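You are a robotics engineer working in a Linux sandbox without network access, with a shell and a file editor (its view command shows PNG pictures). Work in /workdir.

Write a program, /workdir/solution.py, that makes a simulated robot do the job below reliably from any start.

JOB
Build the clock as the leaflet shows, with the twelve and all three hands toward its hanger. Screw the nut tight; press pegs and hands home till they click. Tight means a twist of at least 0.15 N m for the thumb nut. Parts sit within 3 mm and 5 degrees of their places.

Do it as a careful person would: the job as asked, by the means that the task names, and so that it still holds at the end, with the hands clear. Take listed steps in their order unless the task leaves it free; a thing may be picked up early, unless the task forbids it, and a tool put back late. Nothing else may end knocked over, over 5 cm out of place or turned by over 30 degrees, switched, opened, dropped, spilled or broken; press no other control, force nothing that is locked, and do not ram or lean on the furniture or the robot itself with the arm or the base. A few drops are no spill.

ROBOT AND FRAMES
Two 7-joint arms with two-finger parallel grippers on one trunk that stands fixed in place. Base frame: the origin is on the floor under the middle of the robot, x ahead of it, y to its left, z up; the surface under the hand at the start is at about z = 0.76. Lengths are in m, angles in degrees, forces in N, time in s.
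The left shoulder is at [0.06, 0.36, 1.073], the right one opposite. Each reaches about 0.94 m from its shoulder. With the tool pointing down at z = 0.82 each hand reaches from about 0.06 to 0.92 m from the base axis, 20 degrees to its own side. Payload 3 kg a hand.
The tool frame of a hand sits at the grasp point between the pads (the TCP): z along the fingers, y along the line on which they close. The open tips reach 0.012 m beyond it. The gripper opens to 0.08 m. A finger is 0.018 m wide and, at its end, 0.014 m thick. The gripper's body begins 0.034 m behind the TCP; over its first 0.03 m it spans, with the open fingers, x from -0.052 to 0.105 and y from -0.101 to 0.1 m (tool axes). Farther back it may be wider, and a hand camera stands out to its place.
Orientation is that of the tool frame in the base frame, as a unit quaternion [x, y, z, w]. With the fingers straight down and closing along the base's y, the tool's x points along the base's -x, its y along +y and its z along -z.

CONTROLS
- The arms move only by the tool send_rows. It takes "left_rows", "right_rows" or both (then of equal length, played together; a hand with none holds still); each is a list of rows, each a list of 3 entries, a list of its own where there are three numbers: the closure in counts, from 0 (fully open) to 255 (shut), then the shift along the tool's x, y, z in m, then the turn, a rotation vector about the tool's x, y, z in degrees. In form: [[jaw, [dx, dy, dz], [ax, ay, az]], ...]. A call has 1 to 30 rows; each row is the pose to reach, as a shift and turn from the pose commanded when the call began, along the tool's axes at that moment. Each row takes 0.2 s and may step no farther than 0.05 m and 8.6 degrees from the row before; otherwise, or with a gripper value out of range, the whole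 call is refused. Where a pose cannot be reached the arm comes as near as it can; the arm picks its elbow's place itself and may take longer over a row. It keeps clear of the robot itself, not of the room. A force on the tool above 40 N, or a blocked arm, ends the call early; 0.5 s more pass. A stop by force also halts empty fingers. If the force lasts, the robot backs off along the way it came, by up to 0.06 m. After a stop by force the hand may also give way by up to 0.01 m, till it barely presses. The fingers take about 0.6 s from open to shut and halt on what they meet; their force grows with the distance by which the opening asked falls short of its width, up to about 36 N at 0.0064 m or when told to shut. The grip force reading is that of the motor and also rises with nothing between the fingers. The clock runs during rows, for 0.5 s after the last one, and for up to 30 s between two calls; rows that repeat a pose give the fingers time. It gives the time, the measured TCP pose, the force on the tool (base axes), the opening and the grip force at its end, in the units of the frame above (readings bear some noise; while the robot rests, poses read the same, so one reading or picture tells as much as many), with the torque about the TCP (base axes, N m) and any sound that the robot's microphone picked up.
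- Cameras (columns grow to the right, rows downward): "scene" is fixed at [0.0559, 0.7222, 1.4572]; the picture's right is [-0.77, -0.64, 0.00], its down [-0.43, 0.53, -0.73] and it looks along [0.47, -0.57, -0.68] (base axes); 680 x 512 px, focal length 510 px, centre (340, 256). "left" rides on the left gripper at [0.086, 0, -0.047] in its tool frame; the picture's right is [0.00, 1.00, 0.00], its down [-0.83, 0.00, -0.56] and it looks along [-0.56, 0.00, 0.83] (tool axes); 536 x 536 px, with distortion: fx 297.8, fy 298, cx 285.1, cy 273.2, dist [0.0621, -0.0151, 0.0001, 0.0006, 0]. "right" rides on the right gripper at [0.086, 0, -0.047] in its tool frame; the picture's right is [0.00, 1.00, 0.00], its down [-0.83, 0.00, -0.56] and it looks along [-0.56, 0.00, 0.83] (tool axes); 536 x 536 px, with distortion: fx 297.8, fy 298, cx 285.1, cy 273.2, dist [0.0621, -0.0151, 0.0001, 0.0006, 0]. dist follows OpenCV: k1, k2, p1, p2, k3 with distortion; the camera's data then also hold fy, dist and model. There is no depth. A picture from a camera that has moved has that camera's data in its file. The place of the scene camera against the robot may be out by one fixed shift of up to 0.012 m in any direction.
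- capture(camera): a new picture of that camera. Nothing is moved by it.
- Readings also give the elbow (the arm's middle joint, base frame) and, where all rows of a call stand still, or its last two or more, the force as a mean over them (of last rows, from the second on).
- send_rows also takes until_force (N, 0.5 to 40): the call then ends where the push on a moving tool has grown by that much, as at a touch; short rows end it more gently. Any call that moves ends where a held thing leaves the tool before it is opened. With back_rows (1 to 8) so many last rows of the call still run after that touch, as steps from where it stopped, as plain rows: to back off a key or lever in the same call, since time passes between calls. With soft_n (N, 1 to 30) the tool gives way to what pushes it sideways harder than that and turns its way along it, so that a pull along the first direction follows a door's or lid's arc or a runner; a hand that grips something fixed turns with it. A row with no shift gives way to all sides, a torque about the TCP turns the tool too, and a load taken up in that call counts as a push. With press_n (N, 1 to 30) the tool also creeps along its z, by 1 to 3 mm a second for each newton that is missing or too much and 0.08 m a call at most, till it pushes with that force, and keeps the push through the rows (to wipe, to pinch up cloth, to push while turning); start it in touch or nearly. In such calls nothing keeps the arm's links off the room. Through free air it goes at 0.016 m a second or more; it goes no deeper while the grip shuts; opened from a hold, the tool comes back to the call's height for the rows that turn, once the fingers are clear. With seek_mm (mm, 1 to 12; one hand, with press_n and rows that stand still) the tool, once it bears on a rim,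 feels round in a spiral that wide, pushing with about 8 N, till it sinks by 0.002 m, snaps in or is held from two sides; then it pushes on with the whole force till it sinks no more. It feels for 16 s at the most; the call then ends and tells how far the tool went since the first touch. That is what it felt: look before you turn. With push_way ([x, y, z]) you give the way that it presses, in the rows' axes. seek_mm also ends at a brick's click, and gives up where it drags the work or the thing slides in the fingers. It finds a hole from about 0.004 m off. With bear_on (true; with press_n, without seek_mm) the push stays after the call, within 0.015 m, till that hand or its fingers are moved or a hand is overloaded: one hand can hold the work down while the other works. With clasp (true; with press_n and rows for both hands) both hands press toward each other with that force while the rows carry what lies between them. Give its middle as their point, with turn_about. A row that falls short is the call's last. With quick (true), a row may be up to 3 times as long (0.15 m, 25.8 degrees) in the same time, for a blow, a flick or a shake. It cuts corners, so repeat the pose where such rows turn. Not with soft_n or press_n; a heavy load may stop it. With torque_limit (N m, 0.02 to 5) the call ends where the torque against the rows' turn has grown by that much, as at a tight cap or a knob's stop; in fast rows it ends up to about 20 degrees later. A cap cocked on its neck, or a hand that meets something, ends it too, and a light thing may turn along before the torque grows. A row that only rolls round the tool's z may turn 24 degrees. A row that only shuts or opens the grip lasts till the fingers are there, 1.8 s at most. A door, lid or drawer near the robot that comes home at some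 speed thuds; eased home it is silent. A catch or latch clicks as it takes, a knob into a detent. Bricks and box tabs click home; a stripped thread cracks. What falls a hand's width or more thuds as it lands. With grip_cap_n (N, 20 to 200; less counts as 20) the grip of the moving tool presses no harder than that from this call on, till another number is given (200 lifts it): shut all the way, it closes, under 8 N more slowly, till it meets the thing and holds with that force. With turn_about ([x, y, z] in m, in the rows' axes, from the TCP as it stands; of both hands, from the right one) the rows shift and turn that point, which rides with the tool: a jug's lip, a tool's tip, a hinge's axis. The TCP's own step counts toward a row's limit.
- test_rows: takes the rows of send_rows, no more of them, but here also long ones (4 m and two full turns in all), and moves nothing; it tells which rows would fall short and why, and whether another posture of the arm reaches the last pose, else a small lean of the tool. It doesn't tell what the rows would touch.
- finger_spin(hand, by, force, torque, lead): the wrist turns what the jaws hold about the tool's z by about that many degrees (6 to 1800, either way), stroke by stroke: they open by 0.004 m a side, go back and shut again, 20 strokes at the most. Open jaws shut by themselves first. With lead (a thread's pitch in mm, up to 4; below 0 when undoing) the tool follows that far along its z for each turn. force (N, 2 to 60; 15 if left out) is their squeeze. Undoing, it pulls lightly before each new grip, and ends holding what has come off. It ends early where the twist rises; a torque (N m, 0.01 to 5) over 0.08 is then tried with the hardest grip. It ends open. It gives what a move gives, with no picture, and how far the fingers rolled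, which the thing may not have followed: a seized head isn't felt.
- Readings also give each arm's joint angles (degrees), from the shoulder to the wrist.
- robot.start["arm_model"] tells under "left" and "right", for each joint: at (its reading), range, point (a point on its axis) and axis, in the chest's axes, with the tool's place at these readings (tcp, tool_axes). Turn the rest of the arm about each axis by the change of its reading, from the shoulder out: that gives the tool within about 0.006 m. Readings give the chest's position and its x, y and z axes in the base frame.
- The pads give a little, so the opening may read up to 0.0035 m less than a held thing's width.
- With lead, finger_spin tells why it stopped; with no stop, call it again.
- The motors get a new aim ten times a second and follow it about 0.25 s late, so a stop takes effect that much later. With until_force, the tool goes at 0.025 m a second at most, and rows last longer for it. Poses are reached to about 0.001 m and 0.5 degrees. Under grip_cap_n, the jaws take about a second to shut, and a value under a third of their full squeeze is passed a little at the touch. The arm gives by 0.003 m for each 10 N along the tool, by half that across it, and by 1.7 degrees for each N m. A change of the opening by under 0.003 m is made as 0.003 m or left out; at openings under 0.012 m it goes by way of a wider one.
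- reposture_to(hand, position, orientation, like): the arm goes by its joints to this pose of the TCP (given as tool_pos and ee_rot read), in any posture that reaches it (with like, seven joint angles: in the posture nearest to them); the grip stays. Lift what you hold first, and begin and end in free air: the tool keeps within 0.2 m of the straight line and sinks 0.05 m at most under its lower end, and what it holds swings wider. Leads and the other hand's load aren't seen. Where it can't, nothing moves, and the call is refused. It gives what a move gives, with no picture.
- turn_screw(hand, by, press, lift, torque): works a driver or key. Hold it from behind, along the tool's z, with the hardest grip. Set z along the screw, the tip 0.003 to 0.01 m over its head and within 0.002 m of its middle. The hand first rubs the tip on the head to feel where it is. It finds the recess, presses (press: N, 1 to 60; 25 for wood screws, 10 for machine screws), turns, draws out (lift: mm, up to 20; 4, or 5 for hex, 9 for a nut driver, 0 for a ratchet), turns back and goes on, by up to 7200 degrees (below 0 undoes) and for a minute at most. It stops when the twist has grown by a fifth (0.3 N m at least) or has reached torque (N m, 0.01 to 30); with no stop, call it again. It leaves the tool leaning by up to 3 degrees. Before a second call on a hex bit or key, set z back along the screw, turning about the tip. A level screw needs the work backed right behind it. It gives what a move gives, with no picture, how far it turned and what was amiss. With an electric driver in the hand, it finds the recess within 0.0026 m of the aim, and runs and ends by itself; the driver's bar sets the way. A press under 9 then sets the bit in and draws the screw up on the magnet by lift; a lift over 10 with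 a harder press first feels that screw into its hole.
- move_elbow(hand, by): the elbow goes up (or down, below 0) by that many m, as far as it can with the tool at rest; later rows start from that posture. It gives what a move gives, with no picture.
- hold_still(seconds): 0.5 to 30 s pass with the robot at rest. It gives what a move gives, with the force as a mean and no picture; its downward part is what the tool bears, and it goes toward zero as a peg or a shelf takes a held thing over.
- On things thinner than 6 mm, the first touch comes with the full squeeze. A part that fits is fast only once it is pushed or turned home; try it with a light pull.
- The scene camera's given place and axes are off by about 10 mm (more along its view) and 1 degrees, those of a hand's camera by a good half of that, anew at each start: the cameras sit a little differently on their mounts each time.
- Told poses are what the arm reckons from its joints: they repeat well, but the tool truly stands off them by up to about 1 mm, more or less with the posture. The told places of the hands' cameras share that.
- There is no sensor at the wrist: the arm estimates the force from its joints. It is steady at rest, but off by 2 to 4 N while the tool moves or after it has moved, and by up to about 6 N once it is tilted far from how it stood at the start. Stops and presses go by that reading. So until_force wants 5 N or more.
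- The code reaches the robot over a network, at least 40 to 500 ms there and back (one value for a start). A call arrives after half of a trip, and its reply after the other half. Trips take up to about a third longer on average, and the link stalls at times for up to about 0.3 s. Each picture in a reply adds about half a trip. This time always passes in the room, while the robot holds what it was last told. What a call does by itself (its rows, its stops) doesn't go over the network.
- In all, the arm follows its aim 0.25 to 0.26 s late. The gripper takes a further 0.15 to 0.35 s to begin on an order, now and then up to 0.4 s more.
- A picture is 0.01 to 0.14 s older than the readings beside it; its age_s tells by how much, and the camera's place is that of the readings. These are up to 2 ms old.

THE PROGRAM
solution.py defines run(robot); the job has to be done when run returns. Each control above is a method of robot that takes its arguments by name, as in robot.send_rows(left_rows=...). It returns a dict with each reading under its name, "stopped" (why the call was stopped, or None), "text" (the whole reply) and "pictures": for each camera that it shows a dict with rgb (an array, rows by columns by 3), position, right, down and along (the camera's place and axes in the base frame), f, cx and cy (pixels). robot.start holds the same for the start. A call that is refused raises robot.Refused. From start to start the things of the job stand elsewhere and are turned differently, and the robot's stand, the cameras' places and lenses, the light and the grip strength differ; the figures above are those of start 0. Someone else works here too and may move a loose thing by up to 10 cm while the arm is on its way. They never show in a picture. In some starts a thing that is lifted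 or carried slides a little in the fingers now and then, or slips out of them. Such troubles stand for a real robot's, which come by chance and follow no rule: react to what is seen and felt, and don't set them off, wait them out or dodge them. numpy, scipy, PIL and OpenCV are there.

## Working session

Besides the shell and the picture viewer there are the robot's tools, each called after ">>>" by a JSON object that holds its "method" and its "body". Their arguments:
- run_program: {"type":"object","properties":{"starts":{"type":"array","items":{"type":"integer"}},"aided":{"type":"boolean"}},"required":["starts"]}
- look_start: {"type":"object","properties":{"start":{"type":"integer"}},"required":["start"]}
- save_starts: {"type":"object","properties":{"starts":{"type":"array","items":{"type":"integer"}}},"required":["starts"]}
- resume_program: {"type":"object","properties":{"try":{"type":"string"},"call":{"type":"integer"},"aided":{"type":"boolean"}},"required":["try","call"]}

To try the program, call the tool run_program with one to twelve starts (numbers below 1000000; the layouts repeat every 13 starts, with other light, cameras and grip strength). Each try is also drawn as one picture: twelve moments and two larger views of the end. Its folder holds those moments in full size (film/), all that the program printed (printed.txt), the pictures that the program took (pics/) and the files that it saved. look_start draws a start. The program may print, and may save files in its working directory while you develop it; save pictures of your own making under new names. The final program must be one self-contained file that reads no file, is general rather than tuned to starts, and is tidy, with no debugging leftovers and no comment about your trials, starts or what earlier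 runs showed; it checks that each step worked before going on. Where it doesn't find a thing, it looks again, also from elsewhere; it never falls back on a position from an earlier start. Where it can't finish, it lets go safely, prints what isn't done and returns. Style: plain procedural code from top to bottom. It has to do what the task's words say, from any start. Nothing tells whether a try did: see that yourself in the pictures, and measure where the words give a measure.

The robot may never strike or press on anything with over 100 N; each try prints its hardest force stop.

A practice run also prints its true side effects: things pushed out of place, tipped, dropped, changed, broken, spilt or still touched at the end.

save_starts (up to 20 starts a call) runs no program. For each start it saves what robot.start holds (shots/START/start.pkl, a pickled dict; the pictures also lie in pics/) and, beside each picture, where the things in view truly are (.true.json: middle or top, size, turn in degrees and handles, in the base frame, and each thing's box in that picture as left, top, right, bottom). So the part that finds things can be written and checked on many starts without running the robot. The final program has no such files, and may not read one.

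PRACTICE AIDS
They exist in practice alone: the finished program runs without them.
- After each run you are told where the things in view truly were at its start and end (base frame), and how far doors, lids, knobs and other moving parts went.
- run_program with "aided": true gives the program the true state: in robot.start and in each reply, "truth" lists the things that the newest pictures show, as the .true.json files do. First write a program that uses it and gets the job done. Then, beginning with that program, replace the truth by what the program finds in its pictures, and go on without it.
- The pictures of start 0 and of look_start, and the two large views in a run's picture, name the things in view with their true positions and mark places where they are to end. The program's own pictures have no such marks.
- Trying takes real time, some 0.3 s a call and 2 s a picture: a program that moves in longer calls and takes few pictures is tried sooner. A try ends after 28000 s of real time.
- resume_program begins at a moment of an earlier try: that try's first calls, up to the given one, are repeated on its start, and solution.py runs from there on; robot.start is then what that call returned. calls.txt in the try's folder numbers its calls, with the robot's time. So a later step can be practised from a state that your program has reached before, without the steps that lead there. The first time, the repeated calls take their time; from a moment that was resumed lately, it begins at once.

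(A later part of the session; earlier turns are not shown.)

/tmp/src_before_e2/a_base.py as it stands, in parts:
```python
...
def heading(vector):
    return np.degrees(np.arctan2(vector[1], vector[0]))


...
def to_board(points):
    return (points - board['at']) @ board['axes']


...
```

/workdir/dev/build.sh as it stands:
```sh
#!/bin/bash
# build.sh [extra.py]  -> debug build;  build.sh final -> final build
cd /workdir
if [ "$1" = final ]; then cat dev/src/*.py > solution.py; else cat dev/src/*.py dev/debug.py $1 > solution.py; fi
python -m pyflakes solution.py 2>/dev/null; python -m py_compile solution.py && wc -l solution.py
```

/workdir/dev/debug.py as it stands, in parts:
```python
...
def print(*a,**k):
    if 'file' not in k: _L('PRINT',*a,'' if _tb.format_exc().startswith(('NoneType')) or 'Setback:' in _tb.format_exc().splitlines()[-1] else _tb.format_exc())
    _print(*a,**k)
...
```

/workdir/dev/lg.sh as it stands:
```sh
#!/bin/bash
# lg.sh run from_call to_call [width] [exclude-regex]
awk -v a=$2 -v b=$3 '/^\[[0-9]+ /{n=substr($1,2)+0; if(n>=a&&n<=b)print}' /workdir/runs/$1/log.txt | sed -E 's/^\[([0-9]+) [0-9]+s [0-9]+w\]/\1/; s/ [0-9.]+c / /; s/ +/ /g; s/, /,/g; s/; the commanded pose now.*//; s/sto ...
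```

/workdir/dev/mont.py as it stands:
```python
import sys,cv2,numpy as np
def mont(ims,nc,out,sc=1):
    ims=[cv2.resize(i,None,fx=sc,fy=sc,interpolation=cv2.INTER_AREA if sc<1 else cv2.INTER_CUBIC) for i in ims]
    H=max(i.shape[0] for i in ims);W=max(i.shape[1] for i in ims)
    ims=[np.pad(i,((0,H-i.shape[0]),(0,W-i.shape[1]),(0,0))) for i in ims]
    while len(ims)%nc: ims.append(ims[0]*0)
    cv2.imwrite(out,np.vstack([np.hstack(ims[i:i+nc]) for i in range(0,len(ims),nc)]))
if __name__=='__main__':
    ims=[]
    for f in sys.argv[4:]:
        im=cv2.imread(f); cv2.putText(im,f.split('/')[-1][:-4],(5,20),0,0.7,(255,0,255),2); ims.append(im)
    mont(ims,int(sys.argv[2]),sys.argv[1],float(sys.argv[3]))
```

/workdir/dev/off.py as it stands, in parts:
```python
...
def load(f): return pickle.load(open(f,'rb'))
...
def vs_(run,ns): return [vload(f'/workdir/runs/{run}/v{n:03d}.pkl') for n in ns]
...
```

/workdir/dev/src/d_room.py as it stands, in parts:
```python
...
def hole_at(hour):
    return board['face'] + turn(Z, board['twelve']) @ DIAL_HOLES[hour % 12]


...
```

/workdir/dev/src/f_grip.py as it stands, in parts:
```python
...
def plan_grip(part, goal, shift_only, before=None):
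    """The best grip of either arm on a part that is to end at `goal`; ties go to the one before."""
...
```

```bash
cd /workdir; cat dev/off.py; cat dev/t9.py; ls runs/029_start108 | head -5; ls runs/029_start111/*.pkl | wc -l; nproc
```

```text
import glob,pickle,os,time,sys
from mont import mont
for f in sorted(glob.glob('/workdir/dev/src/*.py')): exec(compile(open(f).read(),f,'exec'))
np.set_printoptions(suppress=True,precision=4,linewidth=170)
def load(f): return pickle.load(open(f,'rb'))
class Fake:
    class Refused(Exception): pass
    def capture(s,camera): return {'pictures':{camera:s.pic},'text':''}
fake=Fake(); _st=load('/workdir/shots/0/start.pkl')
robot_state.update(clicks=0,robot=fake,readings=dict(_st),model=_st['arm_model'],chest_at=np.array(_st['chest position']),chest_axes=np.array(_st['chest axes']).T)
for h in ARMS:
    M=tool_pose(h)[1].T@told_axes(_st['pictures'][h]); c=np.load(f'/tmp/c_{h}.npy')
    arms[h]={'mount':M,'calibration':np.r_[M@c[:3],np.degrees(M@c[3:])],'balance':np.ones(3,np.float32),'load':None,'offset':np.array([-.0004,-.0002,-.0022]) if h=='right' else np.array([0,0,.0006])}
arms['right']['calibration']=np.r_[np.array([2.17,-3.26,1.84])/1000,.1,.21,-.23]; arms['left']['calibration']=np.r_[np.array([-9.27,-2.97,9.95])/1000,-.32,-.14,.38]
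board.update(at=np.array([.4797,-.125,.7685]),axes=np.eye(3))
def load_view(f,h):
    pic=load(f); fake.pic=pic; r=robot_state['readings']; r[h+'_tool_pos']=pic['tcp']; r[h+'_finger_gap']=pic.get('gap',0.08)
    v=look(h); v['truth']=pic.get('truth'); return v
def wb(v,box):
    r0,r1,c0,c1=box; m=np.median(v['rgb'][r0:r1,c0:c1].reshape(-1,3),0); arms[v['arm']]['balance']=(m[1]/m).astype(np.float32)
def overlay(view,centre,colour,half,step,shape=None,at=None,axes=None,z=3):
    p=make_patch(view,centre,colour,half,step)
    c,_=sample(view,plane_points(centre,np.c_[p['axes'][:,1],p['axes'][:,0]],half,step))
    im=cv2.resize(np.clip(c[...,::-1],0,255).astype(np.uint8),None,fx=z,fy=z,interpolation=cv2.INTER_CUBIC)
    def cont(m,col):
        cs,_=cv2.findContours((cv2.resize(m.astype(np.float32),None,fx=z,fy=z)>0.5).astype(np.uint8),cv2.RETR_LIST,cv2.CHAIN_APPROX_NONE); cv2.drawContours(im,cs,-1,col,1)
    cont(p['mask'],(255,255,0))
    if shape is not None: cont(silhouette(p,shape,at,axes),(255,0,255))
    return im

def vload(f):
    """load a vNNN.pkl view of the debug build and restore the state"""
    d=load(f); rgb=cv2.imdecode(d['png'],1)[...,::-1]
    for h in ARMS: arms[h]=d['arms'][h]; robot_state['readings'][h+'_joint angles']=d['joints'][h]
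    board.clear(); board.update(d['board']); parts[:]=d['parts']
    v={k:d[k] for k in ('arm','at','axes','focal','centre','warp','gap','truth','n')}
    v['raw']=rgb; v['rgb']=cv2.GaussianBlur(rgb.astype(np.float32),(0,0),0.7); v['open']=beside_fingers(v)
    robot_state['readings'][v['arm']+'_finger_gap']=v['gap']
    return v
def vs_(run,ns): return [vload(f'/workdir/runs/{run}/v{n:03d}.pkl') for n in ns]
def show(items,out='/tmp/o.png',z=2,cols=4):
    """items: (view, centre, colour, half, step, part or None)"""
    ims=[]
    for v,c,col,half,step,p in items:
        im=overlay(v,c,col,half,step,*((KINDS[p['kind']]['shape'],p['at'],p['axes']) if p else ()),z=z); ims.append(cv2.resize(im,(330,330),interpolation=cv2.INTER_AREA))
    while len(ims)%cols: ims.append(0*ims[0])
    cv2.imwrite(out,np.vstack([np.hstack(ims[i:i+cols]) for i in range(0,len(ims),cols)]))
exec(open('off.py').read())
def ypr(R): y,p,r=Rotation.from_matrix(R@np.diag([-1.,1,-1])).as_euler('ZYX',degrees=True); return [round(y),round(p),round(-r)]
def rep(run,n,near,k=7):
    v=vs_(run,[n])[0]
    p=min(parts,key=lambda p:norm(to_board(p['at'])[:2]-near)); print(run,p['kind'],to_board(p['at']),heading(-p['axes'][:,2]))
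    sol=solids_near(p['at'],p); out=[]
    for o in grip_options(p,False):
        pts=np.concatenate([gripper_points(x) for x in (o['opening'],o['width'])])@o['axes'].T+o['at']
        r=clearances(pts,sol); f=room_to_furniture(pts)
        if r.min()>-0.003: out.append((o['cost']+5000*max(0,-r.min())+120*max(0,0.025-f),o,f,r.min(),sol[r.argmin()]))
    seen=set()
    for c,o,f,r,s in sorted(out,key=lambda x:x[0]):
        key=tuple(ypr(o['axes']))
        if key in seen: continue
        seen.add(key); print('  ',round(c,1),o['use'],key,o['width'],'furn',round(f,3),'room',round(r,4),s[[0,1,5]].round(2),[posture_for(a,o['at'],o['axes']) is not None for a in ARMS],[solve_joints(a,o['at'],o['axes']) is not None for a in ARMS])
        if len(seen)>=k: break
    return v
rep('029_start111',61,[.137,-.109]); rep('029_start108',69,[.156,.07]); rep('029_start111',128,[.232,-.287])
ims=[]
for run,n in (('029_start111',123),('029_start111',124)):
    v=vs_(run,[n])[0]; im=v['raw'][...,::-1].copy()
    for x in (0.12,0.2,0.27,0.35):
        q=project(v,np.array([from_board(x,y,TABLE_TOP) for y in np.linspace(-.42,.3,40)])); cv2.polylines(im,[q.astype(np.int32)],False,(0,0,255),1)
    for y in (-.388,-.3):
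        q=project(v,np.array([from_board(x,y,TABLE_TOP) for x in np.linspace(-.2,.4,40)])); cv2.polylines(im,[q.astype(np.int32)],False,(255,0,0),1)
    ims.append(im)
cv2.imwrite('/tmp/o.png',np.hstack(ims))
calls.txt
film
film.png
log.txt
pics
192
2
```

```bash
cd /workdir/dev; cat > t13.py <<'E'
exec(open('off.py').read())
def ypr(R): y,p,r=Rotation.from_matrix(R@np.diag([-1.,1,-1])).as_euler('ZYX',degrees=True); return [round(y),round(p),round(-r)]
def rep(run,n,near):
    v=vs_(run,[n])[0]
    p=min(parts,key=lambda p:norm(to_board(p['at'])[:2]-near)); print(run,p['kind'],to_board(p['at']),heading(-p['axes'][:,2]),p['axes'][2,2])
    t=time.time()
    try:
        g=plan_grip(p,hole_at(5)+0.006*Z,False); print('  ',g['arm'],g['use'],round(g['cost'],1),ypr(g['axes']),g['width'],to_board(g['at']),time.time()-t)
    except Setback as e: print('  ',e)
rep('029_start108',81,[.003,-.204]); rep('029_start111',128,[.232,-.287])
E
python t13.py
```

```text
029_start108 gold peg [ 0.0019 -0.2037 -0.0004] 157.93605871476308 3.726985803671281e-14
   right shift 10.0 [-22, 0, 0] 0.014 [ 0.0019 -0.2037  0.0126] 0.7059650421142578
029_start111 gold peg [ 0.2325 -0.287  -0.002 ] -129.57342883572713 2.938418152168354e-13
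   right hand over 7.8 [50, 0, 12] 0.006 [ 0.219  -0.2998  0.0082] 0.2150437831878662
```

```bash
cd /workdir; dev/build.sh
```

```text
2198 solution.py
```

>>> {"method": "run_program", "body": {"starts": [121,124,117,118,119,120,122,123], "aided": true}}

```text
start 121: the program ran to its end; ended at 1552 s after 929 calls; force stops 1, the hardest at 40 N; side effects: none; picture: runs/032_start121/film.png
truly, at the start (base frame, m): rubber washer middle [0.495, -0.37, 0.779], turned -90.0 degrees; clock dial middle [0.497, 0.313, 0.778], turned 174.0 degrees; brass washer middle [0.435, -0.37, 0.779], turned -90.0 degrees; thumb nut middle [0.305, -0.304, 0.773], turned 158.0 degrees; gold hour peg middle [0.406, -0.218, 0.776], turned -141.0 degrees; gold hour peg middle [0.636, -0.128, 0.767], turned 177.0 degrees; red hour peg middle [0.48, -0.203, 0.781], turned -90.0 degrees; gold hour peg middle [0.321, -0.258, 0.776], turned 148.0 degrees; gold hour peg middle [0.48, -0.428, 0.767], turned -18.0 degrees; red hour peg middle [0.417, -0.435, 0.767], turned -111.0 degrees; gold hour peg middle [0.26, -0.13, 0.767], turned 154.0 degrees; gold hour peg middle [0.292, 0.045, 0.776], turned 148.0 degrees; red hour peg middle [0.579, -0.173, 0.776], turned 149.0 degrees; gold hour peg middle [0.531, -0.455, 0.767], turned 93.0 degrees; gold hour peg middle [0.48, -0.159, 0.781], turned -90.0 degrees; red hour peg middle [0.633, -0.162, 0.767], turned -125.0 degrees
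truly, at the end (base frame, m): clock dial middle [0.423, 0.0, 0.807], turned -91.0 degrees; thumb nut middle [0.422, 0.0, 0.822], turned 168.0 degrees; gold hour peg middle [0.486, 0.035, 0.808], turned 90.0 degrees; gold hour peg middle [0.458, -0.063, 0.808], turned 149.0 degrees; red hour peg middle [0.495, -0.001, 0.808], turned -45.0 degrees; gold hour peg middle [0.361, 0.038, 0.808], turned 132.0 degrees; gold hour peg middle [0.36, -0.034, 0.808], turned -152.0 degrees; red hour peg middle [0.421, -0.072, 0.808], turned -76.0 degrees; gold hour peg middle [0.388, 0.063, 0.808], turned -153.0 degrees; gold hour peg middle [0.46, 0.062, 0.808], turned -138.0 degrees; red hour peg middle [0.351, 0.002, 0.808], turned -135.0 degrees; gold hour peg middle [0.386, -0.061, 0.808], turned 134.0 degrees; gold hour peg middle [0.484, -0.037, 0.808], turned 178.0 degrees; red hour peg middle [0.424, 0.072, 0.808], turned -76.0 degrees; hour hand middle [0.443, 0.0, 0.832], turned -90.0 degrees; minute hand middle [0.458, 0.001, 0.842], turned -90.0 degrees
Setback: there is no free way for the left arm.
Setback: the red peg does not stand in the hole of the 6.
Setback: the gold peg slipped out of the fingers.
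The clock is built.

start 124: the program ran to its end; ended at 1517 s after 889 calls; force stops 1, the hardest at 40 N; side effects: none; picture: runs/032_start124/film.png
truly, at the start (base frame, m): rubber washer middle [0.645, -0.27, 0.779], turned -90.0 degrees; clock dial middle [0.591, 0.441, 0.778], turned -7.0 degrees; brass washer middle [0.585, -0.27, 0.779], turned -90.0 degrees; thumb nut middle [0.506, -0.327, 0.77], turned 106.0 degrees; gold hour peg middle [0.428, -0.177, 0.776], turned 151.0 degrees; gold hour peg middle [0.722, -0.075, 0.776], turned 39.0 degrees; red hour peg middle [0.553, -0.126, 0.776], turned 104.0 degrees; gold hour peg middle [0.477, -0.145, 0.776], turned 177.0 degrees; gold hour peg middle [0.658, -0.335, 0.769], turned -77.0 degrees; red hour peg middle [0.734, -0.317, 0.776], turned 68.0 degrees; gold hour peg middle [0.63, -0.147, 0.781], turned -90.0 degrees; gold hour peg middle [0.586, -0.103, 0.781], turned -90.0 degrees; red hour peg middle [0.769, 0.119, 0.767], turned 47.0 degrees; gold hour peg middle [0.566, -0.36, 0.767], turned 142.0 degrees; gold hour peg middle [0.437, -0.235, 0.776], turned 95.0 degrees; red hour peg middle [0.783, -0.132, 0.767], turned 172.0 degrees
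truly, at the end (base frame, m): clock dial middle [0.57, 0.1, 0.807], turned -90.0 degrees; thumb nut middle [0.57, 0.1, 0.822], turned -157.0 degrees; gold hour peg middle [0.534, 0.038, 0.809], turned 165.0 degrees; gold hour peg middle [0.534, 0.163, 0.808], turned 120.0 degrees; red hour peg middle [0.57, 0.172, 0.808], turned -165.0 degrees; gold hour peg middle [0.606, 0.163, 0.808], turned 165.0 degrees; gold hour peg middle [0.632, 0.136, 0.809], turned 59.0 degrees; red hour peg middle [0.642, 0.1, 0.808], turned 168.0 degrees; gold hour peg middle [0.632, 0.064, 0.808], turned -29.0 degrees; gold hour peg middle [0.606, 0.038, 0.808], turned -104.0 degrees; red hour peg middle [0.498, 0.1, 0.809], turned -43.0 degrees; gold hour peg middle [0.508, 0.136, 0.808], turned -45.0 degrees; gold hour peg middle [0.507, 0.064, 0.809], turned -150.0 degrees; red hour peg middle [0.57, 0.028, 0.808], turned -16.0 degrees; hour hand middle [0.591, 0.1, 0.832], turned -90.0 degrees; minute hand middle [0.606, 0.1, 0.842], turned -89.0 degrees
Setback: the dial is not where it was.
Setback: the dial is not where it was.
Setback: the dial is not where it was.
Setback: the dial is not where it was.
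Setback: the red peg slipped out of the fingers.
Setback: the fingers did not close on the second hand.
The clock is built.

start 117: the program ran to its end; ended at 1650 s after 1009 calls; force stops 0; side effects: none; picture: runs/032_start117/film.png
truly, at the start (base frame, m): rubber washer middle [0.495, -0.27, 0.779], turned -90.0 degrees; clock dial middle [0.474, 0.387, 0.778], turned 38.0 degrees; brass washer middle [0.435, -0.27, 0.779], turned -90.0 degrees; thumb nut middle [0.525, -0.315, 0.773], turned -42.0 degrees; gold hour peg middle [0.273, 0.043, 0.776], turned 66.0 degrees; gold hour peg middle [0.64, -0.036, 0.767], turned 102.0 degrees; red hour peg middle [0.48, -0.103, 0.781], turned -90.0 degrees; gold hour peg middle [0.436, -0.147, 0.781], turned -90.0 degrees; gold hour peg middle [0.482, -0.363, 0.767], turned 45.0 degrees; red hour peg middle [0.414, -0.352, 0.767], turned 88.0 degrees; gold hour peg middle [0.48, -0.147, 0.781], turned -90.0 degrees; gold hour peg middle [0.436, -0.103, 0.781], turned -90.0 degrees; red hour peg middle [0.654, -0.159, 0.767], turned 81.0 degrees; gold hour peg middle [0.39, -0.228, 0.776], turned 107.0 degrees; gold hour peg middle [0.272, -0.12, 0.776], turned 137.0 degrees; red hour peg middle [0.551, -0.053, 0.776], turned -2.0 degrees
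truly, at the end (base frame, m): clock dial middle [0.421, 0.1, 0.807], turned -91.0 degrees; thumb nut middle [0.421, 0.1, 0.822], turned -48.0 degrees; gold hour peg middle [0.458, 0.162, 0.808], turned -15.0 degrees; gold hour peg middle [0.359, 0.137, 0.808], turned -11.0 degrees; red hour peg middle [0.493, 0.1, 0.808], turned -106.0 degrees; gold hour peg middle [0.457, 0.038, 0.808], turned -90.0 degrees; gold hour peg middle [0.386, 0.163, 0.808], turned -105.0 degrees; red hour peg middle [0.349, 0.101, 0.808], turned 73.0 degrees; gold hour peg middle [0.483, 0.064, 0.808], turned -180.0 degrees; gold hour peg middle [0.385, 0.039, 0.808], turned -105.0 degrees; red hour peg middle [0.42, 0.028, 0.808], turned -122.0 degrees; gold hour peg middle [0.484, 0.136, 0.808], turned 121.0 degrees; gold hour peg middle [0.359, 0.065, 0.809], turned 121.0 degrees; red hour peg middle [0.422, 0.172, 0.808], turned -167.0 degrees; hour hand middle [0.443, 0.1, 0.832], turned -91.0 degrees; minute hand middle [0.458, 0.099, 0.842], turned -91.0 degrees
Setback: the fingers did not close on the red peg.
Setback: the fingers did not close on the red peg.
Setback: there is no free way for the right arm.
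Setback: the fingers did not close on the red peg.
Setback: there is no free way for the right arm.
Setback: the gold peg slipped out of the fingers.
Setback: there is no free way for the right arm.
Setback: there is no free way for the right arm.
Setback: there is no free way for the right arm.
Setback: there is no free way for the right arm.
Setback: there is no free way for the right arm.
Setback: there is no free way for the right arm.
Setback: there is no free way for the right arm.
Setback: there is no free way for the right arm.
Not done: second hand.

start 118: the program ran to its end; ended at 1819 s after 994 calls; force stops 0; side effects: none; picture: runs/032_start118/film.png
truly, at the start (base frame, m): rubber washer middle [0.645, -0.27, 0.779], turned -90.0 degrees; clock dial middle [0.59, 0.488, 0.778], turned -120.0 degrees; brass washer middle [0.585, -0.27, 0.779], turned -90.0 degrees; thumb nut middle [0.551, -0.198, 0.773], turned 178.0 degrees; gold hour peg middle [0.406, 0.155, 0.767], turned 138.0 degrees; gold hour peg middle [0.746, 0.073, 0.776], turned 64.0 degrees; red hour peg middle [0.658, -0.025, 0.776], turned 118.0 degrees; gold hour peg middle [0.423, -0.057, 0.776], turned -115.0 degrees; gold hour peg middle [0.716, -0.25, 0.776], turned 128.0 degrees; red hour peg middle [0.724, -0.205, 0.776], turned 179.0 degrees; gold hour peg middle [0.558, -0.127, 0.776], turned 151.0 degrees; gold hour peg middle [0.427, 0.087, 0.776], turned 70.0 degrees; red hour peg middle [0.779, -0.101, 0.767], turned -39.0 degrees; gold hour peg middle [0.582, -0.341, 0.767], turned 20.0 degrees; gold hour peg middle [0.63, -0.059, 0.781], turned -90.0 degrees; red hour peg middle [0.764, -0.323, 0.767], turned -14.0 degrees
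truly, at the end (base frame, m): clock dial middle [0.569, 0.1, 0.807], turned -90.0 degrees; thumb nut middle [0.57, 0.099, 0.822], turned -121.0 degrees; gold hour peg middle [0.507, 0.063, 0.808], turned -86.0 degrees; red hour peg middle [0.569, 0.172, 0.808], turned -76.0 degrees; gold hour peg middle [0.506, 0.135, 0.808], turned 74.0 degrees; gold hour peg middle [0.605, 0.162, 0.808], turned -134.0 degrees; red hour peg middle [0.497, 0.099, 0.808], turned 135.0 degrees; gold hour peg middle [0.605, 0.037, 0.808], turned -119.0 degrees; gold hour peg middle [0.533, 0.037, 0.808], turned -135.0 degrees; red hour peg middle [0.569, 0.028, 0.808], turned 151.0 degrees; gold hour peg middle [0.533, 0.162, 0.808], turned -116.0 degrees; gold hour peg middle [0.632, 0.064, 0.808], turned -59.0 degrees; hour hand middle [0.591, 0.1, 0.832], turned -90.0 degrees; minute hand middle [0.606, 0.099, 0.842], turned -91.0 degrees; second hand middle [0.608, 0.099, 0.852], turned -91.0 degrees; clock case middle [0.588, 0.1, 0.81], turned -89.0 degrees
Setback: the nut slipped out of the fingers.
Setback: the fingers did not close on the gold peg.
Setback: the gold peg does not stand in the hole of the 11.
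Setback: the gold peg is not where it was.
Setback: the second hand slipped out of the fingers.
The clock is built.

start 119: the program ran to its end; ended at 1419 s after 758 calls; force stops 1, the hardest at 40 N; side effects: none; picture: runs/032_start119/film.png
truly, at the start (base frame, m): rubber washer middle [0.645, -0.32, 0.779], turned -90.0 degrees; clock dial middle [0.621, 0.331, 0.778], turned -178.0 degrees; brass washer middle [0.585, -0.32, 0.779], turned -90.0 degrees; thumb nut middle [0.535, -0.277, 0.773], turned 80.0 degrees; gold hour peg middle [0.53, -0.201, 0.776], turned 52.0 degrees; gold hour peg middle [0.775, -0.329, 0.767], turned 66.0 degrees; red hour peg middle [0.63, -0.153, 0.781], turned -90.0 degrees; gold hour peg middle [0.586, -0.197, 0.781], turned -90.0 degrees; gold hour peg middle [0.696, -0.264, 0.776], turned -69.0 degrees; red hour peg middle [0.524, -0.321, 0.776], turned 127.0 degrees; gold hour peg middle [0.63, -0.197, 0.781], turned -90.0 degrees; gold hour peg middle [0.424, -0.002, 0.776], turned 144.0 degrees; red hour peg middle [0.773, -0.244, 0.767], turned 35.0 degrees; gold hour peg middle [0.675, -0.37, 0.776], turned 154.0 degrees; gold hour peg middle [0.609, 0.166, 0.776], turned 12.0 degrees; red hour peg middle [0.788, -0.137, 0.767], turned -8.0 degrees
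truly, at the end (base frame, m): clock dial middle [0.571, 0.049, 0.807], turned -90.0 degrees; thumb nut middle [0.571, 0.05, 0.822], turned 90.0 degrees; gold hour peg middle [0.633, 0.086, 0.808], turned 149.0 degrees; gold hour peg middle [0.536, -0.013, 0.809], turned 15.0 degrees; gold hour peg middle [0.608, -0.013, 0.808], turned -89.0 degrees; gold hour peg middle [0.535, 0.111, 0.808], turned -123.0 degrees; red hour peg middle [0.572, -0.023, 0.808], turned -135.0 degrees; gold hour peg middle [0.634, 0.014, 0.808], turned -104.0 degrees; gold hour peg middle [0.607, 0.112, 0.809], turned -136.0 degrees; red hour peg middle [0.571, 0.121, 0.808], turned -75.0 degrees; gold hour peg middle [0.509, 0.013, 0.808], turned 150.0 degrees; gold hour peg middle [0.509, 0.085, 0.808], turned 105.0 degrees; red hour peg middle [0.499, 0.049, 0.808], turned -133.0 degrees; hour hand middle [0.592, 0.05, 0.832], turned -89.0 degrees; minute hand middle [0.607, 0.05, 0.842], turned -90.0 degrees; second hand middle [0.61, 0.05, 0.852], turned -89.0 degrees
Setback: the dial slipped out of the fingers.
The clock is built.

start 120: the program ran to its end; ended at 1367 s after 816 calls; force stops 0; side effects: none; picture: runs/032_start120/film.png
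truly, at the start (base frame, m): rubber washer middle [0.645, -0.27, 0.779], turned -90.0 degrees; clock dial middle [0.639, 0.42, 0.778], turned -19.0 degrees; brass washer middle [0.585, -0.27, 0.779], turned -90.0 degrees; thumb nut middle [0.738, -0.249, 0.773], turned -29.0 degrees; gold hour peg middle [0.422, 0.019, 0.776], turned 92.0 degrees; gold hour peg middle [0.741, 0.112, 0.776], turned -58.0 degrees; red hour peg middle [0.46, -0.144, 0.776], turned 141.0 degrees; gold hour peg middle [0.548, -0.141, 0.776], turned -28.0 degrees; gold hour peg middle [0.537, -0.316, 0.776], turned 116.0 degrees; red hour peg middle [0.623, -0.226, 0.776], turned 158.0 degrees; gold hour peg middle [0.63, -0.147, 0.781], turned -90.0 degrees; gold hour peg middle [0.586, -0.103, 0.781], turned -90.0 degrees; red hour peg middle [0.713, -0.02, 0.776], turned -69.0 degrees; gold hour peg middle [0.484, -0.277, 0.776], turned 95.0 degrees; red hour peg middle [0.716, -0.155, 0.776], turned -3.0 degrees; hour hand middle [0.418, 0.114, 0.773], turned 170.0 degrees
truly, at the end (base frame, m): clock dial middle [0.571, 0.1, 0.807], turned -90.0 degrees; thumb nut middle [0.571, 0.1, 0.822], turned 105.0 degrees; gold hour peg middle [0.509, 0.065, 0.808], turned -154.0 degrees; gold hour peg middle [0.535, 0.038, 0.808], turned -93.0 degrees; red hour peg middle [0.499, 0.101, 0.808], turned 107.0 degrees; gold hour peg middle [0.608, 0.162, 0.808], turned -109.0 degrees; gold hour peg middle [0.634, 0.136, 0.808], turned -59.0 degrees; red hour peg middle [0.572, 0.172, 0.808], turned -164.0 degrees; gold hour peg middle [0.607, 0.038, 0.808], turned -105.0 degrees; red hour peg middle [0.571, 0.028, 0.809], turned 135.0 degrees; gold hour peg middle [0.536, 0.163, 0.808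], turned -124.0 degrees; gold hour peg middle [0.509, 0.137, 0.808], turned 163.0 degrees; hour hand middle [0.592, 0.1, 0.832], turned -89.0 degrees; minute hand middle [0.607, 0.1, 0.842], turned -90.0 degrees; second hand middle [0.609, 0.1, 0.852], turned -90.0 degrees; clock case middle [0.589, 0.1, 0.81], turned -90.0 degrees
truly, parts that move: drying box door turns from 0 (shut) to 110 (open) degrees: 0 at the start, 0 to 0 on the way, 0 at the end; drying box knob turns from -35 (shut) to 35 (open) degrees: -35 at the start, -35 to -35 on the way, -35 at the end
Setback: the nut slipped out of the fingers.
Setback: the gold peg does not stand in the hole of the 4.
The clock is built.

start 122: the program ran to its end; ended at 1742 s after 853 calls; force stops 0; side effects: none; picture: runs/032_start122/film.png
truly, at the start (base frame, m): rubber washer middle [0.645, -0.27, 0.779], turned -90.0 degrees; clock dial middle [0.625, 0.335, 0.778], turned 50.0 degrees; brass washer middle [0.585, -0.27, 0.779], turned -90.0 degrees; thumb nut middle [0.588, -0.415, 0.764], turned -21.0 degrees; gold hour peg middle [0.411, 0.114, 0.767], turned 128.0 degrees; gold hour peg middle [0.759, -0.171, 0.767], turned -8.0 degrees; red hour peg middle [0.534, -0.158, 0.776], turned -2.0 degrees; gold hour peg middle [0.431, -0.19, 0.776], turned 14.0 degrees; gold hour peg middle [0.537, -0.267, 0.776], turned -110.0 degrees; red hour peg middle [0.722, -0.269, 0.776], turned 7.0 degrees; gold hour peg middle [0.538, -0.129, 0.776], turned 58.0 degrees; gold hour peg middle [0.586, -0.103, 0.781], turned -90.0 degrees; red hour peg middle [0.728, 0.062, 0.776], turned 55.0 degrees; gold hour peg middle [0.61, -0.229, 0.776], turned 17.0 degrees; gold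 hour peg middle [0.425, -0.075, 0.776], turned -42.0 degrees; red hour peg middle [0.795, -0.303, 0.767], turned -58.0 degrees
truly, at the end (base frame, m): clock dial middle [0.569, 0.1, 0.807], turned -90.0 degrees; thumb nut middle [0.57, 0.099, 0.822], turned 146.0 degrees; gold hour peg middle [0.632, 0.136, 0.808], turned 92.0 degrees; gold hour peg middle [0.605, 0.037, 0.808], turned -151.0 degrees; red hour peg middle [0.569, 0.172, 0.808], turned -15.0 degrees; gold hour peg middle [0.605, 0.162, 0.808], turned -105.0 degrees; gold hour peg middle [0.533, 0.037, 0.808], turned -105.0 degrees; red hour peg middle [0.569, 0.028, 0.808], turned -74.0 degrees; gold hour peg middle [0.507, 0.136, 0.808], turned -105.0 degrees; gold hour peg middle [0.631, 0.064, 0.808], turned -180.0 degrees; red hour peg middle [0.497, 0.1, 0.808], turned 167.0 degrees; gold hour peg middle [0.533, 0.162, 0.808], turned -62.0 degrees; gold hour peg middle [0.507, 0.064, 0.808], turned -165.0 degrees; red hour peg middle [0.641, 0.099, 0.808], turned -160.0 degrees; hour hand middle [0.591, 0.1, 0.832], turned -90.0 degrees; minute hand middle [0.522, -0.043, 0.775], turned -144.0 degrees
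Setback: the fingers did not close on the red peg.
Setback: the fingers did not close on the red peg.
Setback: the gold peg slipped out of the fingers.
Setback: the minute hand slipped out of the fingers.
Setback: the minute hand cannot be gripped where it lies.
Setback: the minute hand cannot be gripped where it lies.
Setback: the minute hand cannot be gripped where it lies.
Setback: the minute hand cannot be gripped where it lies.
Setback: the minute hand cannot be gripped where it lies.
Setback: the minute hand cannot be gripped where it lies.
Setback: the minute hand cannot be gripped where it lies.
Not done: minute hand, second hand.

start 123: the program ran to its end; ended at 2849 s after 1386 calls; force stops 0; side effects: none; picture: runs/032_start123/film.png
truly, at the start (base frame, m): rubber washer middle [0.645, -0.27, 0.779], turned -90.0 degrees; clock dial middle [0.638, 0.389, 0.778], turned -101.0 degrees; brass washer middle [0.585, -0.27, 0.779], turned -90.0 degrees; thumb nut middle [0.674, -0.36, 0.764], turned 114.0 degrees; gold hour peg middle [0.542, -0.139, 0.776], turned 168.0 degrees; gold hour peg middle [0.78, -0.216, 0.767], turned -3.0 degrees; red hour peg middle [0.63, -0.103, 0.781], turned -90.0 degrees; gold hour peg middle [0.586, -0.147, 0.781], turned -90.0 degrees; gold hour peg middle [0.536, -0.215, 0.776], turned -175.0 degrees; red hour peg middle [0.488, -0.276, 0.776], turned 180.0 degrees; gold hour peg middle [0.63, -0.147, 0.781], turned -90.0 degrees; gold hour peg middle [0.467, -0.136, 0.776], turned -164.0 degrees; red hour peg middle [0.729, 0.124, 0.776], turned 167.0 degrees; gold hour peg middle [0.568, -0.37, 0.767], turned 20.0 degrees; gold hour peg middle [0.63, -0.059, 0.781], turned -90.0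 degrees; red hour peg middle [0.771, -0.079, 0.767], turned 145.0 degrees
truly, at the end (base frame, m): clock dial middle [0.573, 0.1, 0.807], turned -90.0 degrees; thumb nut middle [0.573, 0.1, 0.822], turned 83.0 degrees; gold hour peg middle [0.537, 0.162, 0.808], turned -121.0 degrees; gold hour peg middle [0.532, 0.05, 0.813], turned -74.0 degrees; red hour peg middle [0.645, 0.1, 0.808], turned -44.0 degrees; gold hour peg middle [0.538, 0.037, 0.808], turned -44.0 degrees; gold hour peg middle [0.511, 0.136, 0.808], turned -105.0 degrees; red hour peg middle [0.574, 0.028, 0.808], turned -163.0 degrees; gold hour peg middle [0.61, 0.037, 0.808], turned -45.0 degrees; gold hour peg middle [0.61, 0.162, 0.809], turned -15.0 degrees; red hour peg middle [0.501, 0.099, 0.809], turned 105.0 degrees; gold hour peg middle [0.511, 0.064, 0.808], turned -178.0 degrees; gold hour peg middle [0.636, 0.064, 0.808], turned -134.0 degrees; red hour peg middle [0.573, 0.172, 0.808], turned 136.0 degrees; hour hand middle [0.505, -0.061, 0.773], turned 180.0 degrees; minute hand middle [0.505, -0.181, 0.773], turned 180.0 degrees
Setback: the red peg slipped out of the fingers.
Setback: the red peg does not keep its place.
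Setback: the gold peg does not stand in the hole of the 5.
Setback: the gold peg does not stand in the hole of the 7.
Setback: the gold peg does not stand in the hole of the 7.
Setback: the gold peg slipped out of the fingers.
Setback: the fingers did not close on the gold peg.
Setback: the gold peg does not stand in the hole of the 8.
Setback: the fingers did not close on the gold peg.
Setback: the gold peg does not stand in the hole of the 10.
Setback: the gold peg is not where it was.
Setback: the fingers did not close on the gold peg.
Setback: the fingers did not close on the gold peg.
Setback: the gold peg is not where it was.
Setback: the fingers did not close on the gold peg.
Setback: the gold peg is not where it was.
Setback: the gold peg is not where it was.
Setback: the gold peg is not where it was.
Not done: peg 11, hour hand, minute hand, second hand.
```

```bash
cd /workdir; for s in 117; do grep -n "PRINT\|====" runs/032_start$s/log.txt | cut -c1-130; done
```

```text
30:[49 58s 74w] attempt v20 14.3c ==== take_stock None True
38:[63 90s 97w] attempt v22 0.6c ==== secure_edge_pegs None True
51:[86 124s 145w] attempt v28 5.3c ==== fit_washer rubber washer True
63:[108 156s 180w] attempt v33 2.2c ==== fit_dial dial True
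77:[137 197s 228w] attempt v39 3.6c ==== fit_washer brass washer True
94:[169 395s 574w] attempt v46 3.3c ==== screw_nut nut True
106:[189 423s 618w] attempt v49 3.0c ==== set_peg 12 True
128:[229 478s 709w] attempt v57 3.2c ==== set_peg 3 True
144:[264 528s 799w] attempt v62 1.1c ==== set_peg 6 True
162:[290 568s 835w] PRINT Setback: the fingers did not close on the red peg. 
186:[316 612s 875w] PRINT Setback: the fingers did not close on the red peg. 
234:[369 691s 961w] PRINT Setback: there is no free way for the right arm. 
264:[408 764s 1038w] PRINT Setback: the fingers did not close on the red peg. 
299:[469 856s 1180w] attempt v108 56.9c ==== set_peg 9 True
313:[490 890s 1231w] attempt v111 3.4c ==== set_peg 1 True
325:[510 917s 1270w] attempt v114 2.7c ==== set_peg 2 True
338:[531 945s 1315w] attempt v117 2.1c ==== set_peg 4 True
361:[584 1012s 1422w] attempt v122 0.7c ==== set_peg 5 True
389:[641 1100s 1556w] attempt v130 10.7c ==== set_peg 7 True
415:[693 1168s 1668w] attempt v139 2.0c ==== set_peg 8 True
444:[717 1207s 1716w] PRINT Setback: there is no free way for the right arm. 
447:[719 1220s 1729w] PRINT Setback: the gold peg slipped out of the fingers. 
474:[773 1310s 1847w] attempt v154 20.8c ==== set_peg 10 True
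501:[835 1391s 2003w] attempt v161 1.4c ==== set_peg 11 True
521:[865 1428s 2090w] attempt v168 2.0c ==== press_hand hour hand True
539:[893 1464s 2156w] attempt v175 1.8c ==== press_hand minute hand True
541:[893 1464s 2159w] PRINT Setback: there is no free way for the right arm. 
549:[911 1492s 2191w] PRINT Setback: there is no free way for the right arm. 
557:[927 1519s 2222w] PRINT Setback: there is no free way for the right arm. 
565:[943 1545s 2253w] PRINT Setback: there is no free way for the right arm. 
573:[959 1570s 2281w] PRINT Setback: there is no free way for the right arm. 
581:[975 1594s 2306w] PRINT Setback: there is no free way for the right arm. 
589:[991 1618s 2331w] PRINT Setback: there is no free way for the right arm. 
597:[1007 1643s 2354w] PRINT Setback: there is no free way for the right arm. 
598:[1007 1643s 2354w] attempt v224 47.6c ==== press_hand second hand False
601:[1009 1650s 2358w] attempt v224 0.0c ==== draw_back None True
602:[1009 1650s 2358w] PRINT Not done: second hand. 
```

```bash
cd /workdir; dev/lg.sh 032_start117 264 410 175 'prior'; echo ....; dev/lg.sh 032_start117 693 722 175 prior; echo ...;  dev/lg.sh 032_start117 893 912 175 prior
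```

```text
264 attempt v62 ==== set_peg 6 True
264 plan_grip v62 right shift c9.0 [66,0,0] b[64.9,57.4,25.8] w0.006 o0.014
265 step_aside v62 left True
267 look_again v63 red peg b[75.1,69.4,7.0] up0.00 hd99.6 err[-0.1,-0.3,-0.0] true yaw100 tilt90 q0.95 n1
267 plan_grip v63 right shift c9.4 [10,0,0] b[77.9,73.4,13.5] w0.019 o0.027
269 look_again v64 red peg b[75.1,69.4,7.0] up0.00 hd100.0 err[-0.2,-0.3,-0.0] true yaw100 tilt90 q0.94 n2
269 plan_grip v64 right shift c8.2 [10,0,0] b[77.9,73.5,13.5] w0.019 o0.027
272 look_again v65 red peg b[75.1,69.4,7.0] up0.00 hd99.9 err[-0.1,-0.3,-0.0] true yaw100 tilt90 q0.94 n3
272 plan_grip v65 right shift c8.1 [10,0,0] b[77.9,73.4,13.5] w0.019 o0.027
276 pick_up v65 right shift gap 0.0182
281 put_down v65 right None
281 plan_grip v65 left hand over c3.3 [-80,0,0] b[81.8,143.2,14.2] w0.006 o0.014
282 step_aside v65 right True
284 look_again v66 red peg b[96.4,125.8,7.0] up-0.00 hd100.0 err[0.2,0.0,-0.0] true yaw100 tilt90 q0.94 n1
284 plan_grip v66 left hand over c4.1 [-80,0,0] b[93.1,144.0,14.2] w0.006 o0.014
287 look_again v67 red peg b[96.2,126.0,7.0] up-0.00 hd100.2 err[0.1,0.2,-0.0] true yaw100 tilt90 q0.94 n2
287 plan_grip v67 left hand over c4.0 [-80,0,0] b[92.9,144.2,14.2] w0.006 o0.014
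289 left {uf7} [0.5736,0.018,0.7974] F [-1.1,0.0,-2.4] gap 0.0137 ["TOUCH r4
290 PRINT Setback: the fingers did not close on the red peg. 
296 step_aside v68 left True
302 step_aside v70 right True
306 survey v72 
308 track_dial v73 [0.421 0.1003 0.8069] -0.65
308 peg_stands v73 9 False
308 plan_grip v73 left hand over c5.6 [-80,10,0] b[93.1,142.9,15.2] w0.006 o0.014
310 look_again v74 red peg b[96.1,126.0,7.0] up0.00 hd98.7 err[0.1,0.3,-0.0] true yaw100 tilt90 q0.95 n1
310 plan_grip v74 left hand over c5.3 [-81,10,0] b[93.5,143.0,15.2] w0.006 o0.014
313 look_again v75 red peg b[96.2,126.1,7.0] up-0.00 hd100.0 err[0.1,0.4,-0.0] true yaw100 tilt90 q0.95 n2
313 plan_grip v75 left hand over c5.3 [-80,10,0] b[93.2,143.0,15.2] w0.006 o0.014
315 left {uf7} [0.5742,0.014,0.8031] F [-2.1,-0.8,-0.2] gap 0.0137 ["TOUCH r2
316 PRINT Setback: the fingers did not close on the red peg. 
321 step_aside v76 left True
327 step_aside v78 right True
331 survey v80 
333 track_dial v81 [0.4213 0.1005 0.8069] -0.64
333 peg_stands v81 9 False
333 plan_grip v81 left shift c7.5 [10,0,0] b[95.6,129.6,13.5] w0.019 o0.027
335 look_again v82 red peg b[96.2,126.6,7.0] up-0.00 hd99.6 err[0.1,0.9,-0.0] true yaw100 tilt90 q0.94 n1
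335 plan_grip v82 left shift c7.4 [10,0,0] b[95.6,130.1,13.5] w0.019 o0.027
338 look_again v83 red peg b[96.2,126.6,7.0] up0.00 hd99.5 err[0.2,0.9,-0.0] true yaw100 tilt90 q0.94 n2
338 plan_grip v83 left shift c7.3 [9,0,0] b[95.7,130.1,13.5] w0.019 o0.027
342 pick_up v83 left shift gap 0.0182
347 put_down v83 left None
347 plan_grip v83 left hand over c3.3 [-81,0,0] b[81.9,173.2,14.2] w0.006 o0.014
349 look_again v84 red peg b[88.5,154.9,7.0] up-0.00 hd99.3 err[0.5,-0.8,-0.0] true yaw99 tilt90 q0.95 n1
349 plan_grip v84 left hand over c3.2 [-81,0,0] b[85.5,173.2,14.2] w0.006 o0.014
352 look_again v85 red peg b[88.3,155.3,7.0] up0.00 hd99.3 err[0.3,-0.5,-0.0] true yaw99 tilt90 q0.95 n2
352 plan_grip v85 left hand over c3.1 [-81,0,0] b[85.3,173.5,14.2] w0.006 o0.014
358 pick_up v85 left hand over gap 0.005
362 see_load v86 left hold[-15.3,-0.0,5.4] ax[-1. -0. 0.02] red peg b[0.1,-48.6,107.3] up0.70 hd89.9 err[0.3,0.9,0.8] true yaw23 tilt44
369 hand_over v87 left right
369 step_aside v87 left False
369 step_aside v87 left False
369 step_aside v87 left False
369 step_aside v87 left False
369 step_aside v87 left False
369 step_aside v87 left False
369 step_aside v87 left False
369 step_aside v87 left False
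369 step_aside v87 left False
369 step_aside v87 left False
369 step_aside v87 left False
369 step_aside v87 left False
369 step_aside v87 left False
369 step_aside v87 left False
369 PRINT Setback: there is no free way for the right arm. 
370 step_aside v87 left True
375 put_down v87 right None
384 step_aside v90 right True
388 survey v92 
389 step_aside v92 left True
391 track_dial v93 [0.4207 0.1003 0.8067] -0.60
391 peg_stands v93 9 False
391 plan_grip v93 right shift c6.9 [-4,0,0] b[75.0,-129.6,14.2] w0.014 o0.022
393 look_again v94 red peg b[74.8,-129.9,7.0] up-0.69 hd169.1 err[0.4,0.4,0.4] true yaw108 tilt0 q0.89 n1
393 plan_grip v94 right shift c6.6 [-11,0,0] b[74.8,-129.9,14.2] w0.014 o0.022
396 look_again v95 red peg b[72.8,-129.5,10.1] up-1.00 hd146.9 err[0.8,0.3,4.5] true yaw108 tilt0 q0.93 n2
396 plan_grip v95 right hand over c0.0 [-15,0,0] b[72.8,-129.5,31.6] w0.006 o0.014
399 look_again v96 red peg b[72.7,-129.5,10.0] up-1.00 hd-179.5 err[0.8,0.4,4.5] true yaw108 tilt0 q0.93 n3
399 plan_grip v96 right hand over c0.1 [-15,0,0] b[72.7,-129.5,31.5] w0.006 o0.014
402 look_again v97 red peg b[72.7,-129.5,10.3] up-1.00 hd126.3 err[0.8,0.4,4.8] true yaw108 tilt0 q0.93 n4
402 plan_grip v97 right hand over c0.0 [-15,0,0] b[72.7,-129.5,31.8] w0.006 o0.014
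406 right {uf6} [0.5535,-0.2544,0.8003] F [0.4,0.6,-0.7] gap 0.0084 ["TOUCH r3
408 PRINT Setback: the fingers did not close on the red peg. 
....
693 attempt v139 ==== set_peg 8 True
693 plan_grip v139 left shift c7.3 [-14,0,0] b[-205.9,171.2,14.2] w0.014 o0.022
696 look_again v140 gold peg b[-202.5,169.9,7.0] up0.00 hd156.3 err[0.8,0.6,-0.0] true yaw157 tilt90 q0.94 n1
696 plan_grip v140 left hand over c0.2 [-24,0,0] b[-219.5,177.4,14.2] w0.006 o0.014
699 look_again v141 gold peg b[-202.8,170.1,7.0] up0.00 hd156.5 err[0.5,0.8,-0.0] true yaw157 tilt90 q0.92 n2
699 plan_grip v141 left hand over c0.2 [-24,0,0] b[-219.8,177.4,14.2] w0.006 o0.014
705 pick_up v141 left hand over gap 0.0045
706 step_aside v141 right True
710 see_load v142 left hold[-15.3,0.0,5.7] ax[-1. -0. 0.01] gold peg b[0.3,-48.8,107.1] up0.70 hd90.4 err[0.5,1.7,0.7] true yaw132 tilt45
717 hand_over v143 left right
717 step_aside v143 left False
717 step_aside v143 left False
717 step_aside v143 left False
717 step_aside v143 left False
717 step_aside v143 left False
717 step_aside v143 left False
717 step_aside v143 left False
717 step_aside v143 left False
717 step_aside v143 left False
717 step_aside v143 left False
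717 step_aside v143 left False
717 step_aside v143 left False
717 step_aside v143 left False
717 step_aside v143 left False
717 step_aside v143 left False
717 step_aside v143 left False
717 step_aside v143 left False
717 step_aside v143 left False
717 PRINT Setback: there is no free way for the right arm. 
718 step_aside v143 left True
719 reposture_to right {} [0.49,-0.256,0.8888] F [1.6,1.6,0.2] gap 0.0 ['heard: thud','stopped (right hand): the held thing left the tool; the commanded pose is now the measur
719 PRINT Setback: the gold peg slipped out of the fingers. 
...
893 locate_shaft v175 True [0.4215 0.0998 0.7697]
893 seen_on_shaft v175 minute hand b[-59.2,224.7,73.7] up1.00 hd-0.9
893 attempt v175 ==== press_hand minute hand True
893 plan_grip v175 right shift c10.1 [81,-15,0] b[-202.4,539.5,15.1] w0.013 o0.021
893 PRINT Setback: there is no free way for the right arm. 
899 step_aside v177 left True
903 step_aside v178 right True
907 survey v180 
911 locate_shaft v182 True [0.4223 0.1002 0.7696]
911 seen_on_shaft v182 None
911 plan_grip v182 right shift c10.1 [80,-15,0] b[-202.0,539.5,15.1] w0.013 o0.021
911 PRINT Setback: there is no free way for the right arm. 
```

```bash
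cd /workdir; for s in 122 123; do echo == $s; grep  "PRINT\|====" runs/032_start$s/log.txt | cut -c1-110 | sed -E 's/ [0-9]+s [0-9]+w//' | grep -A1 -B1 PRINT | grep -v '^--'; done
```

```text
== 122
[263] attempt v59 1.6c ==== set_peg 6 True
[275] PRINT Setback: the fingers did not close on the red peg. 
[307] PRINT Setback: the fingers did not close on the red peg. 
[360] attempt v84 32.6c ==== set_peg 9 True
[636] attempt v120 1.3c ==== set_peg 10 True
[648] PRINT Setback: the gold peg slipped out of the fingers. 
[702] attempt v133 17.7c ==== set_peg 11 True
[731] attempt v140 2.0c ==== press_hand hour hand True
[741] PRINT Setback: the minute hand slipped out of the fingers. 
[761] PRINT Setback: the minute hand cannot be gripped where it lies. 
[776] PRINT Setback: the minute hand cannot be gripped where it lies. 
[791] PRINT Setback: the minute hand cannot be gripped where it lies. 
[806] PRINT Setback: the minute hand cannot be gripped where it lies. 
[821] PRINT Setback: the minute hand cannot be gripped where it lies. 
[836] PRINT Setback: the minute hand cannot be gripped where it lies. 
[851] PRINT Setback: the minute hand cannot be gripped where it lies. 
[851] attempt v192 61.3c ==== press_hand minute hand False
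[853] attempt v192 0.1c ==== draw_back None True
[853] PRINT Not done: minute hand, second hand. 
== 123
[265] attempt v63 3.8c ==== set_peg 6 True
[289] PRINT Setback: the red peg slipped out of the fingers. 
[348] PRINT Setback: the red peg does not keep its place. 
[423] attempt v97 38.6c ==== set_peg 9 True
[485] attempt v106 3.2c ==== set_peg 4 True
[523] PRINT Setback: the gold peg does not stand in the hole of the 5. 
[573] attempt v123 17.7c ==== set_peg 5 True
[608] PRINT Setback: the gold peg does not stand in the hole of the 7. 
[654] PRINT Setback: the gold peg does not stand in the hole of the 7. 
[725] attempt v151 33.4c ==== set_peg 7 True
[766] PRINT Setback: the gold peg slipped out of the fingers. 
[814] PRINT Setback: the fingers did not close on the gold peg. 
[885] PRINT Setback: the gold peg does not stand in the hole of the 8. 
[963] attempt v206 58.8c ==== set_peg 8 True
[993] PRINT Setback: the fingers did not close on the gold peg. 
[1066] PRINT Setback: the gold peg does not stand in the hole of the 10. 
[1181] attempt v252 111.0c ==== set_peg 10 True
[1187] PRINT Setback: the gold peg is not where it was. 
[1214] PRINT Setback: the fingers did not close on the gold peg. 
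[1243] PRINT Setback: the fingers did not close on the gold peg. 
[1271] PRINT Setback: the gold peg is not where it was. 
[1306] PRINT Setback: the fingers did not close on the gold peg. 
[1328] PRINT Setback: the gold peg is not where it was. 
[1360] PRINT Setback: the gold peg is not where it was. 
[1382] PRINT Setback: the gold peg is not where it was. 
[1382] attempt v321 251.7c ==== set_peg 11 False
[1386] attempt v321 0.1c ==== draw_back None True
[1386] PRINT Not done: peg 11, hour hand, minute hand, second hand. 
```

```bash
cd /workdir/dev; cat > /tmp/v.py <<'E'
import sys,pickle,cv2,numpy as np
# v.py run n n n ... -> /tmp/o.png
run=sys.argv[1]; ims=[]
for n in sys.argv[2:]:
    d=pickle.load(open(f'/workdir/runs/{run}/v{int(n):03d}.pkl','rb')); im=cv2.imdecode(d['png'],1); cv2.putText(im,n,(5,20),0,0.7,(0,0,255),2); ims.append(im)
cols=min(3,len(ims))
while len(ims)%cols: ims.append(0*ims[0])
cv2.imwrite('/tmp/o.png',np.vstack([np.hstack(ims[i:i+cols]) for i in range(0,len(ims),cols)]))
E
cp /tmp/v.py /workdir/dev/v.py; python v.py 032_start117 66 67 75
```

```text
(no output)
```

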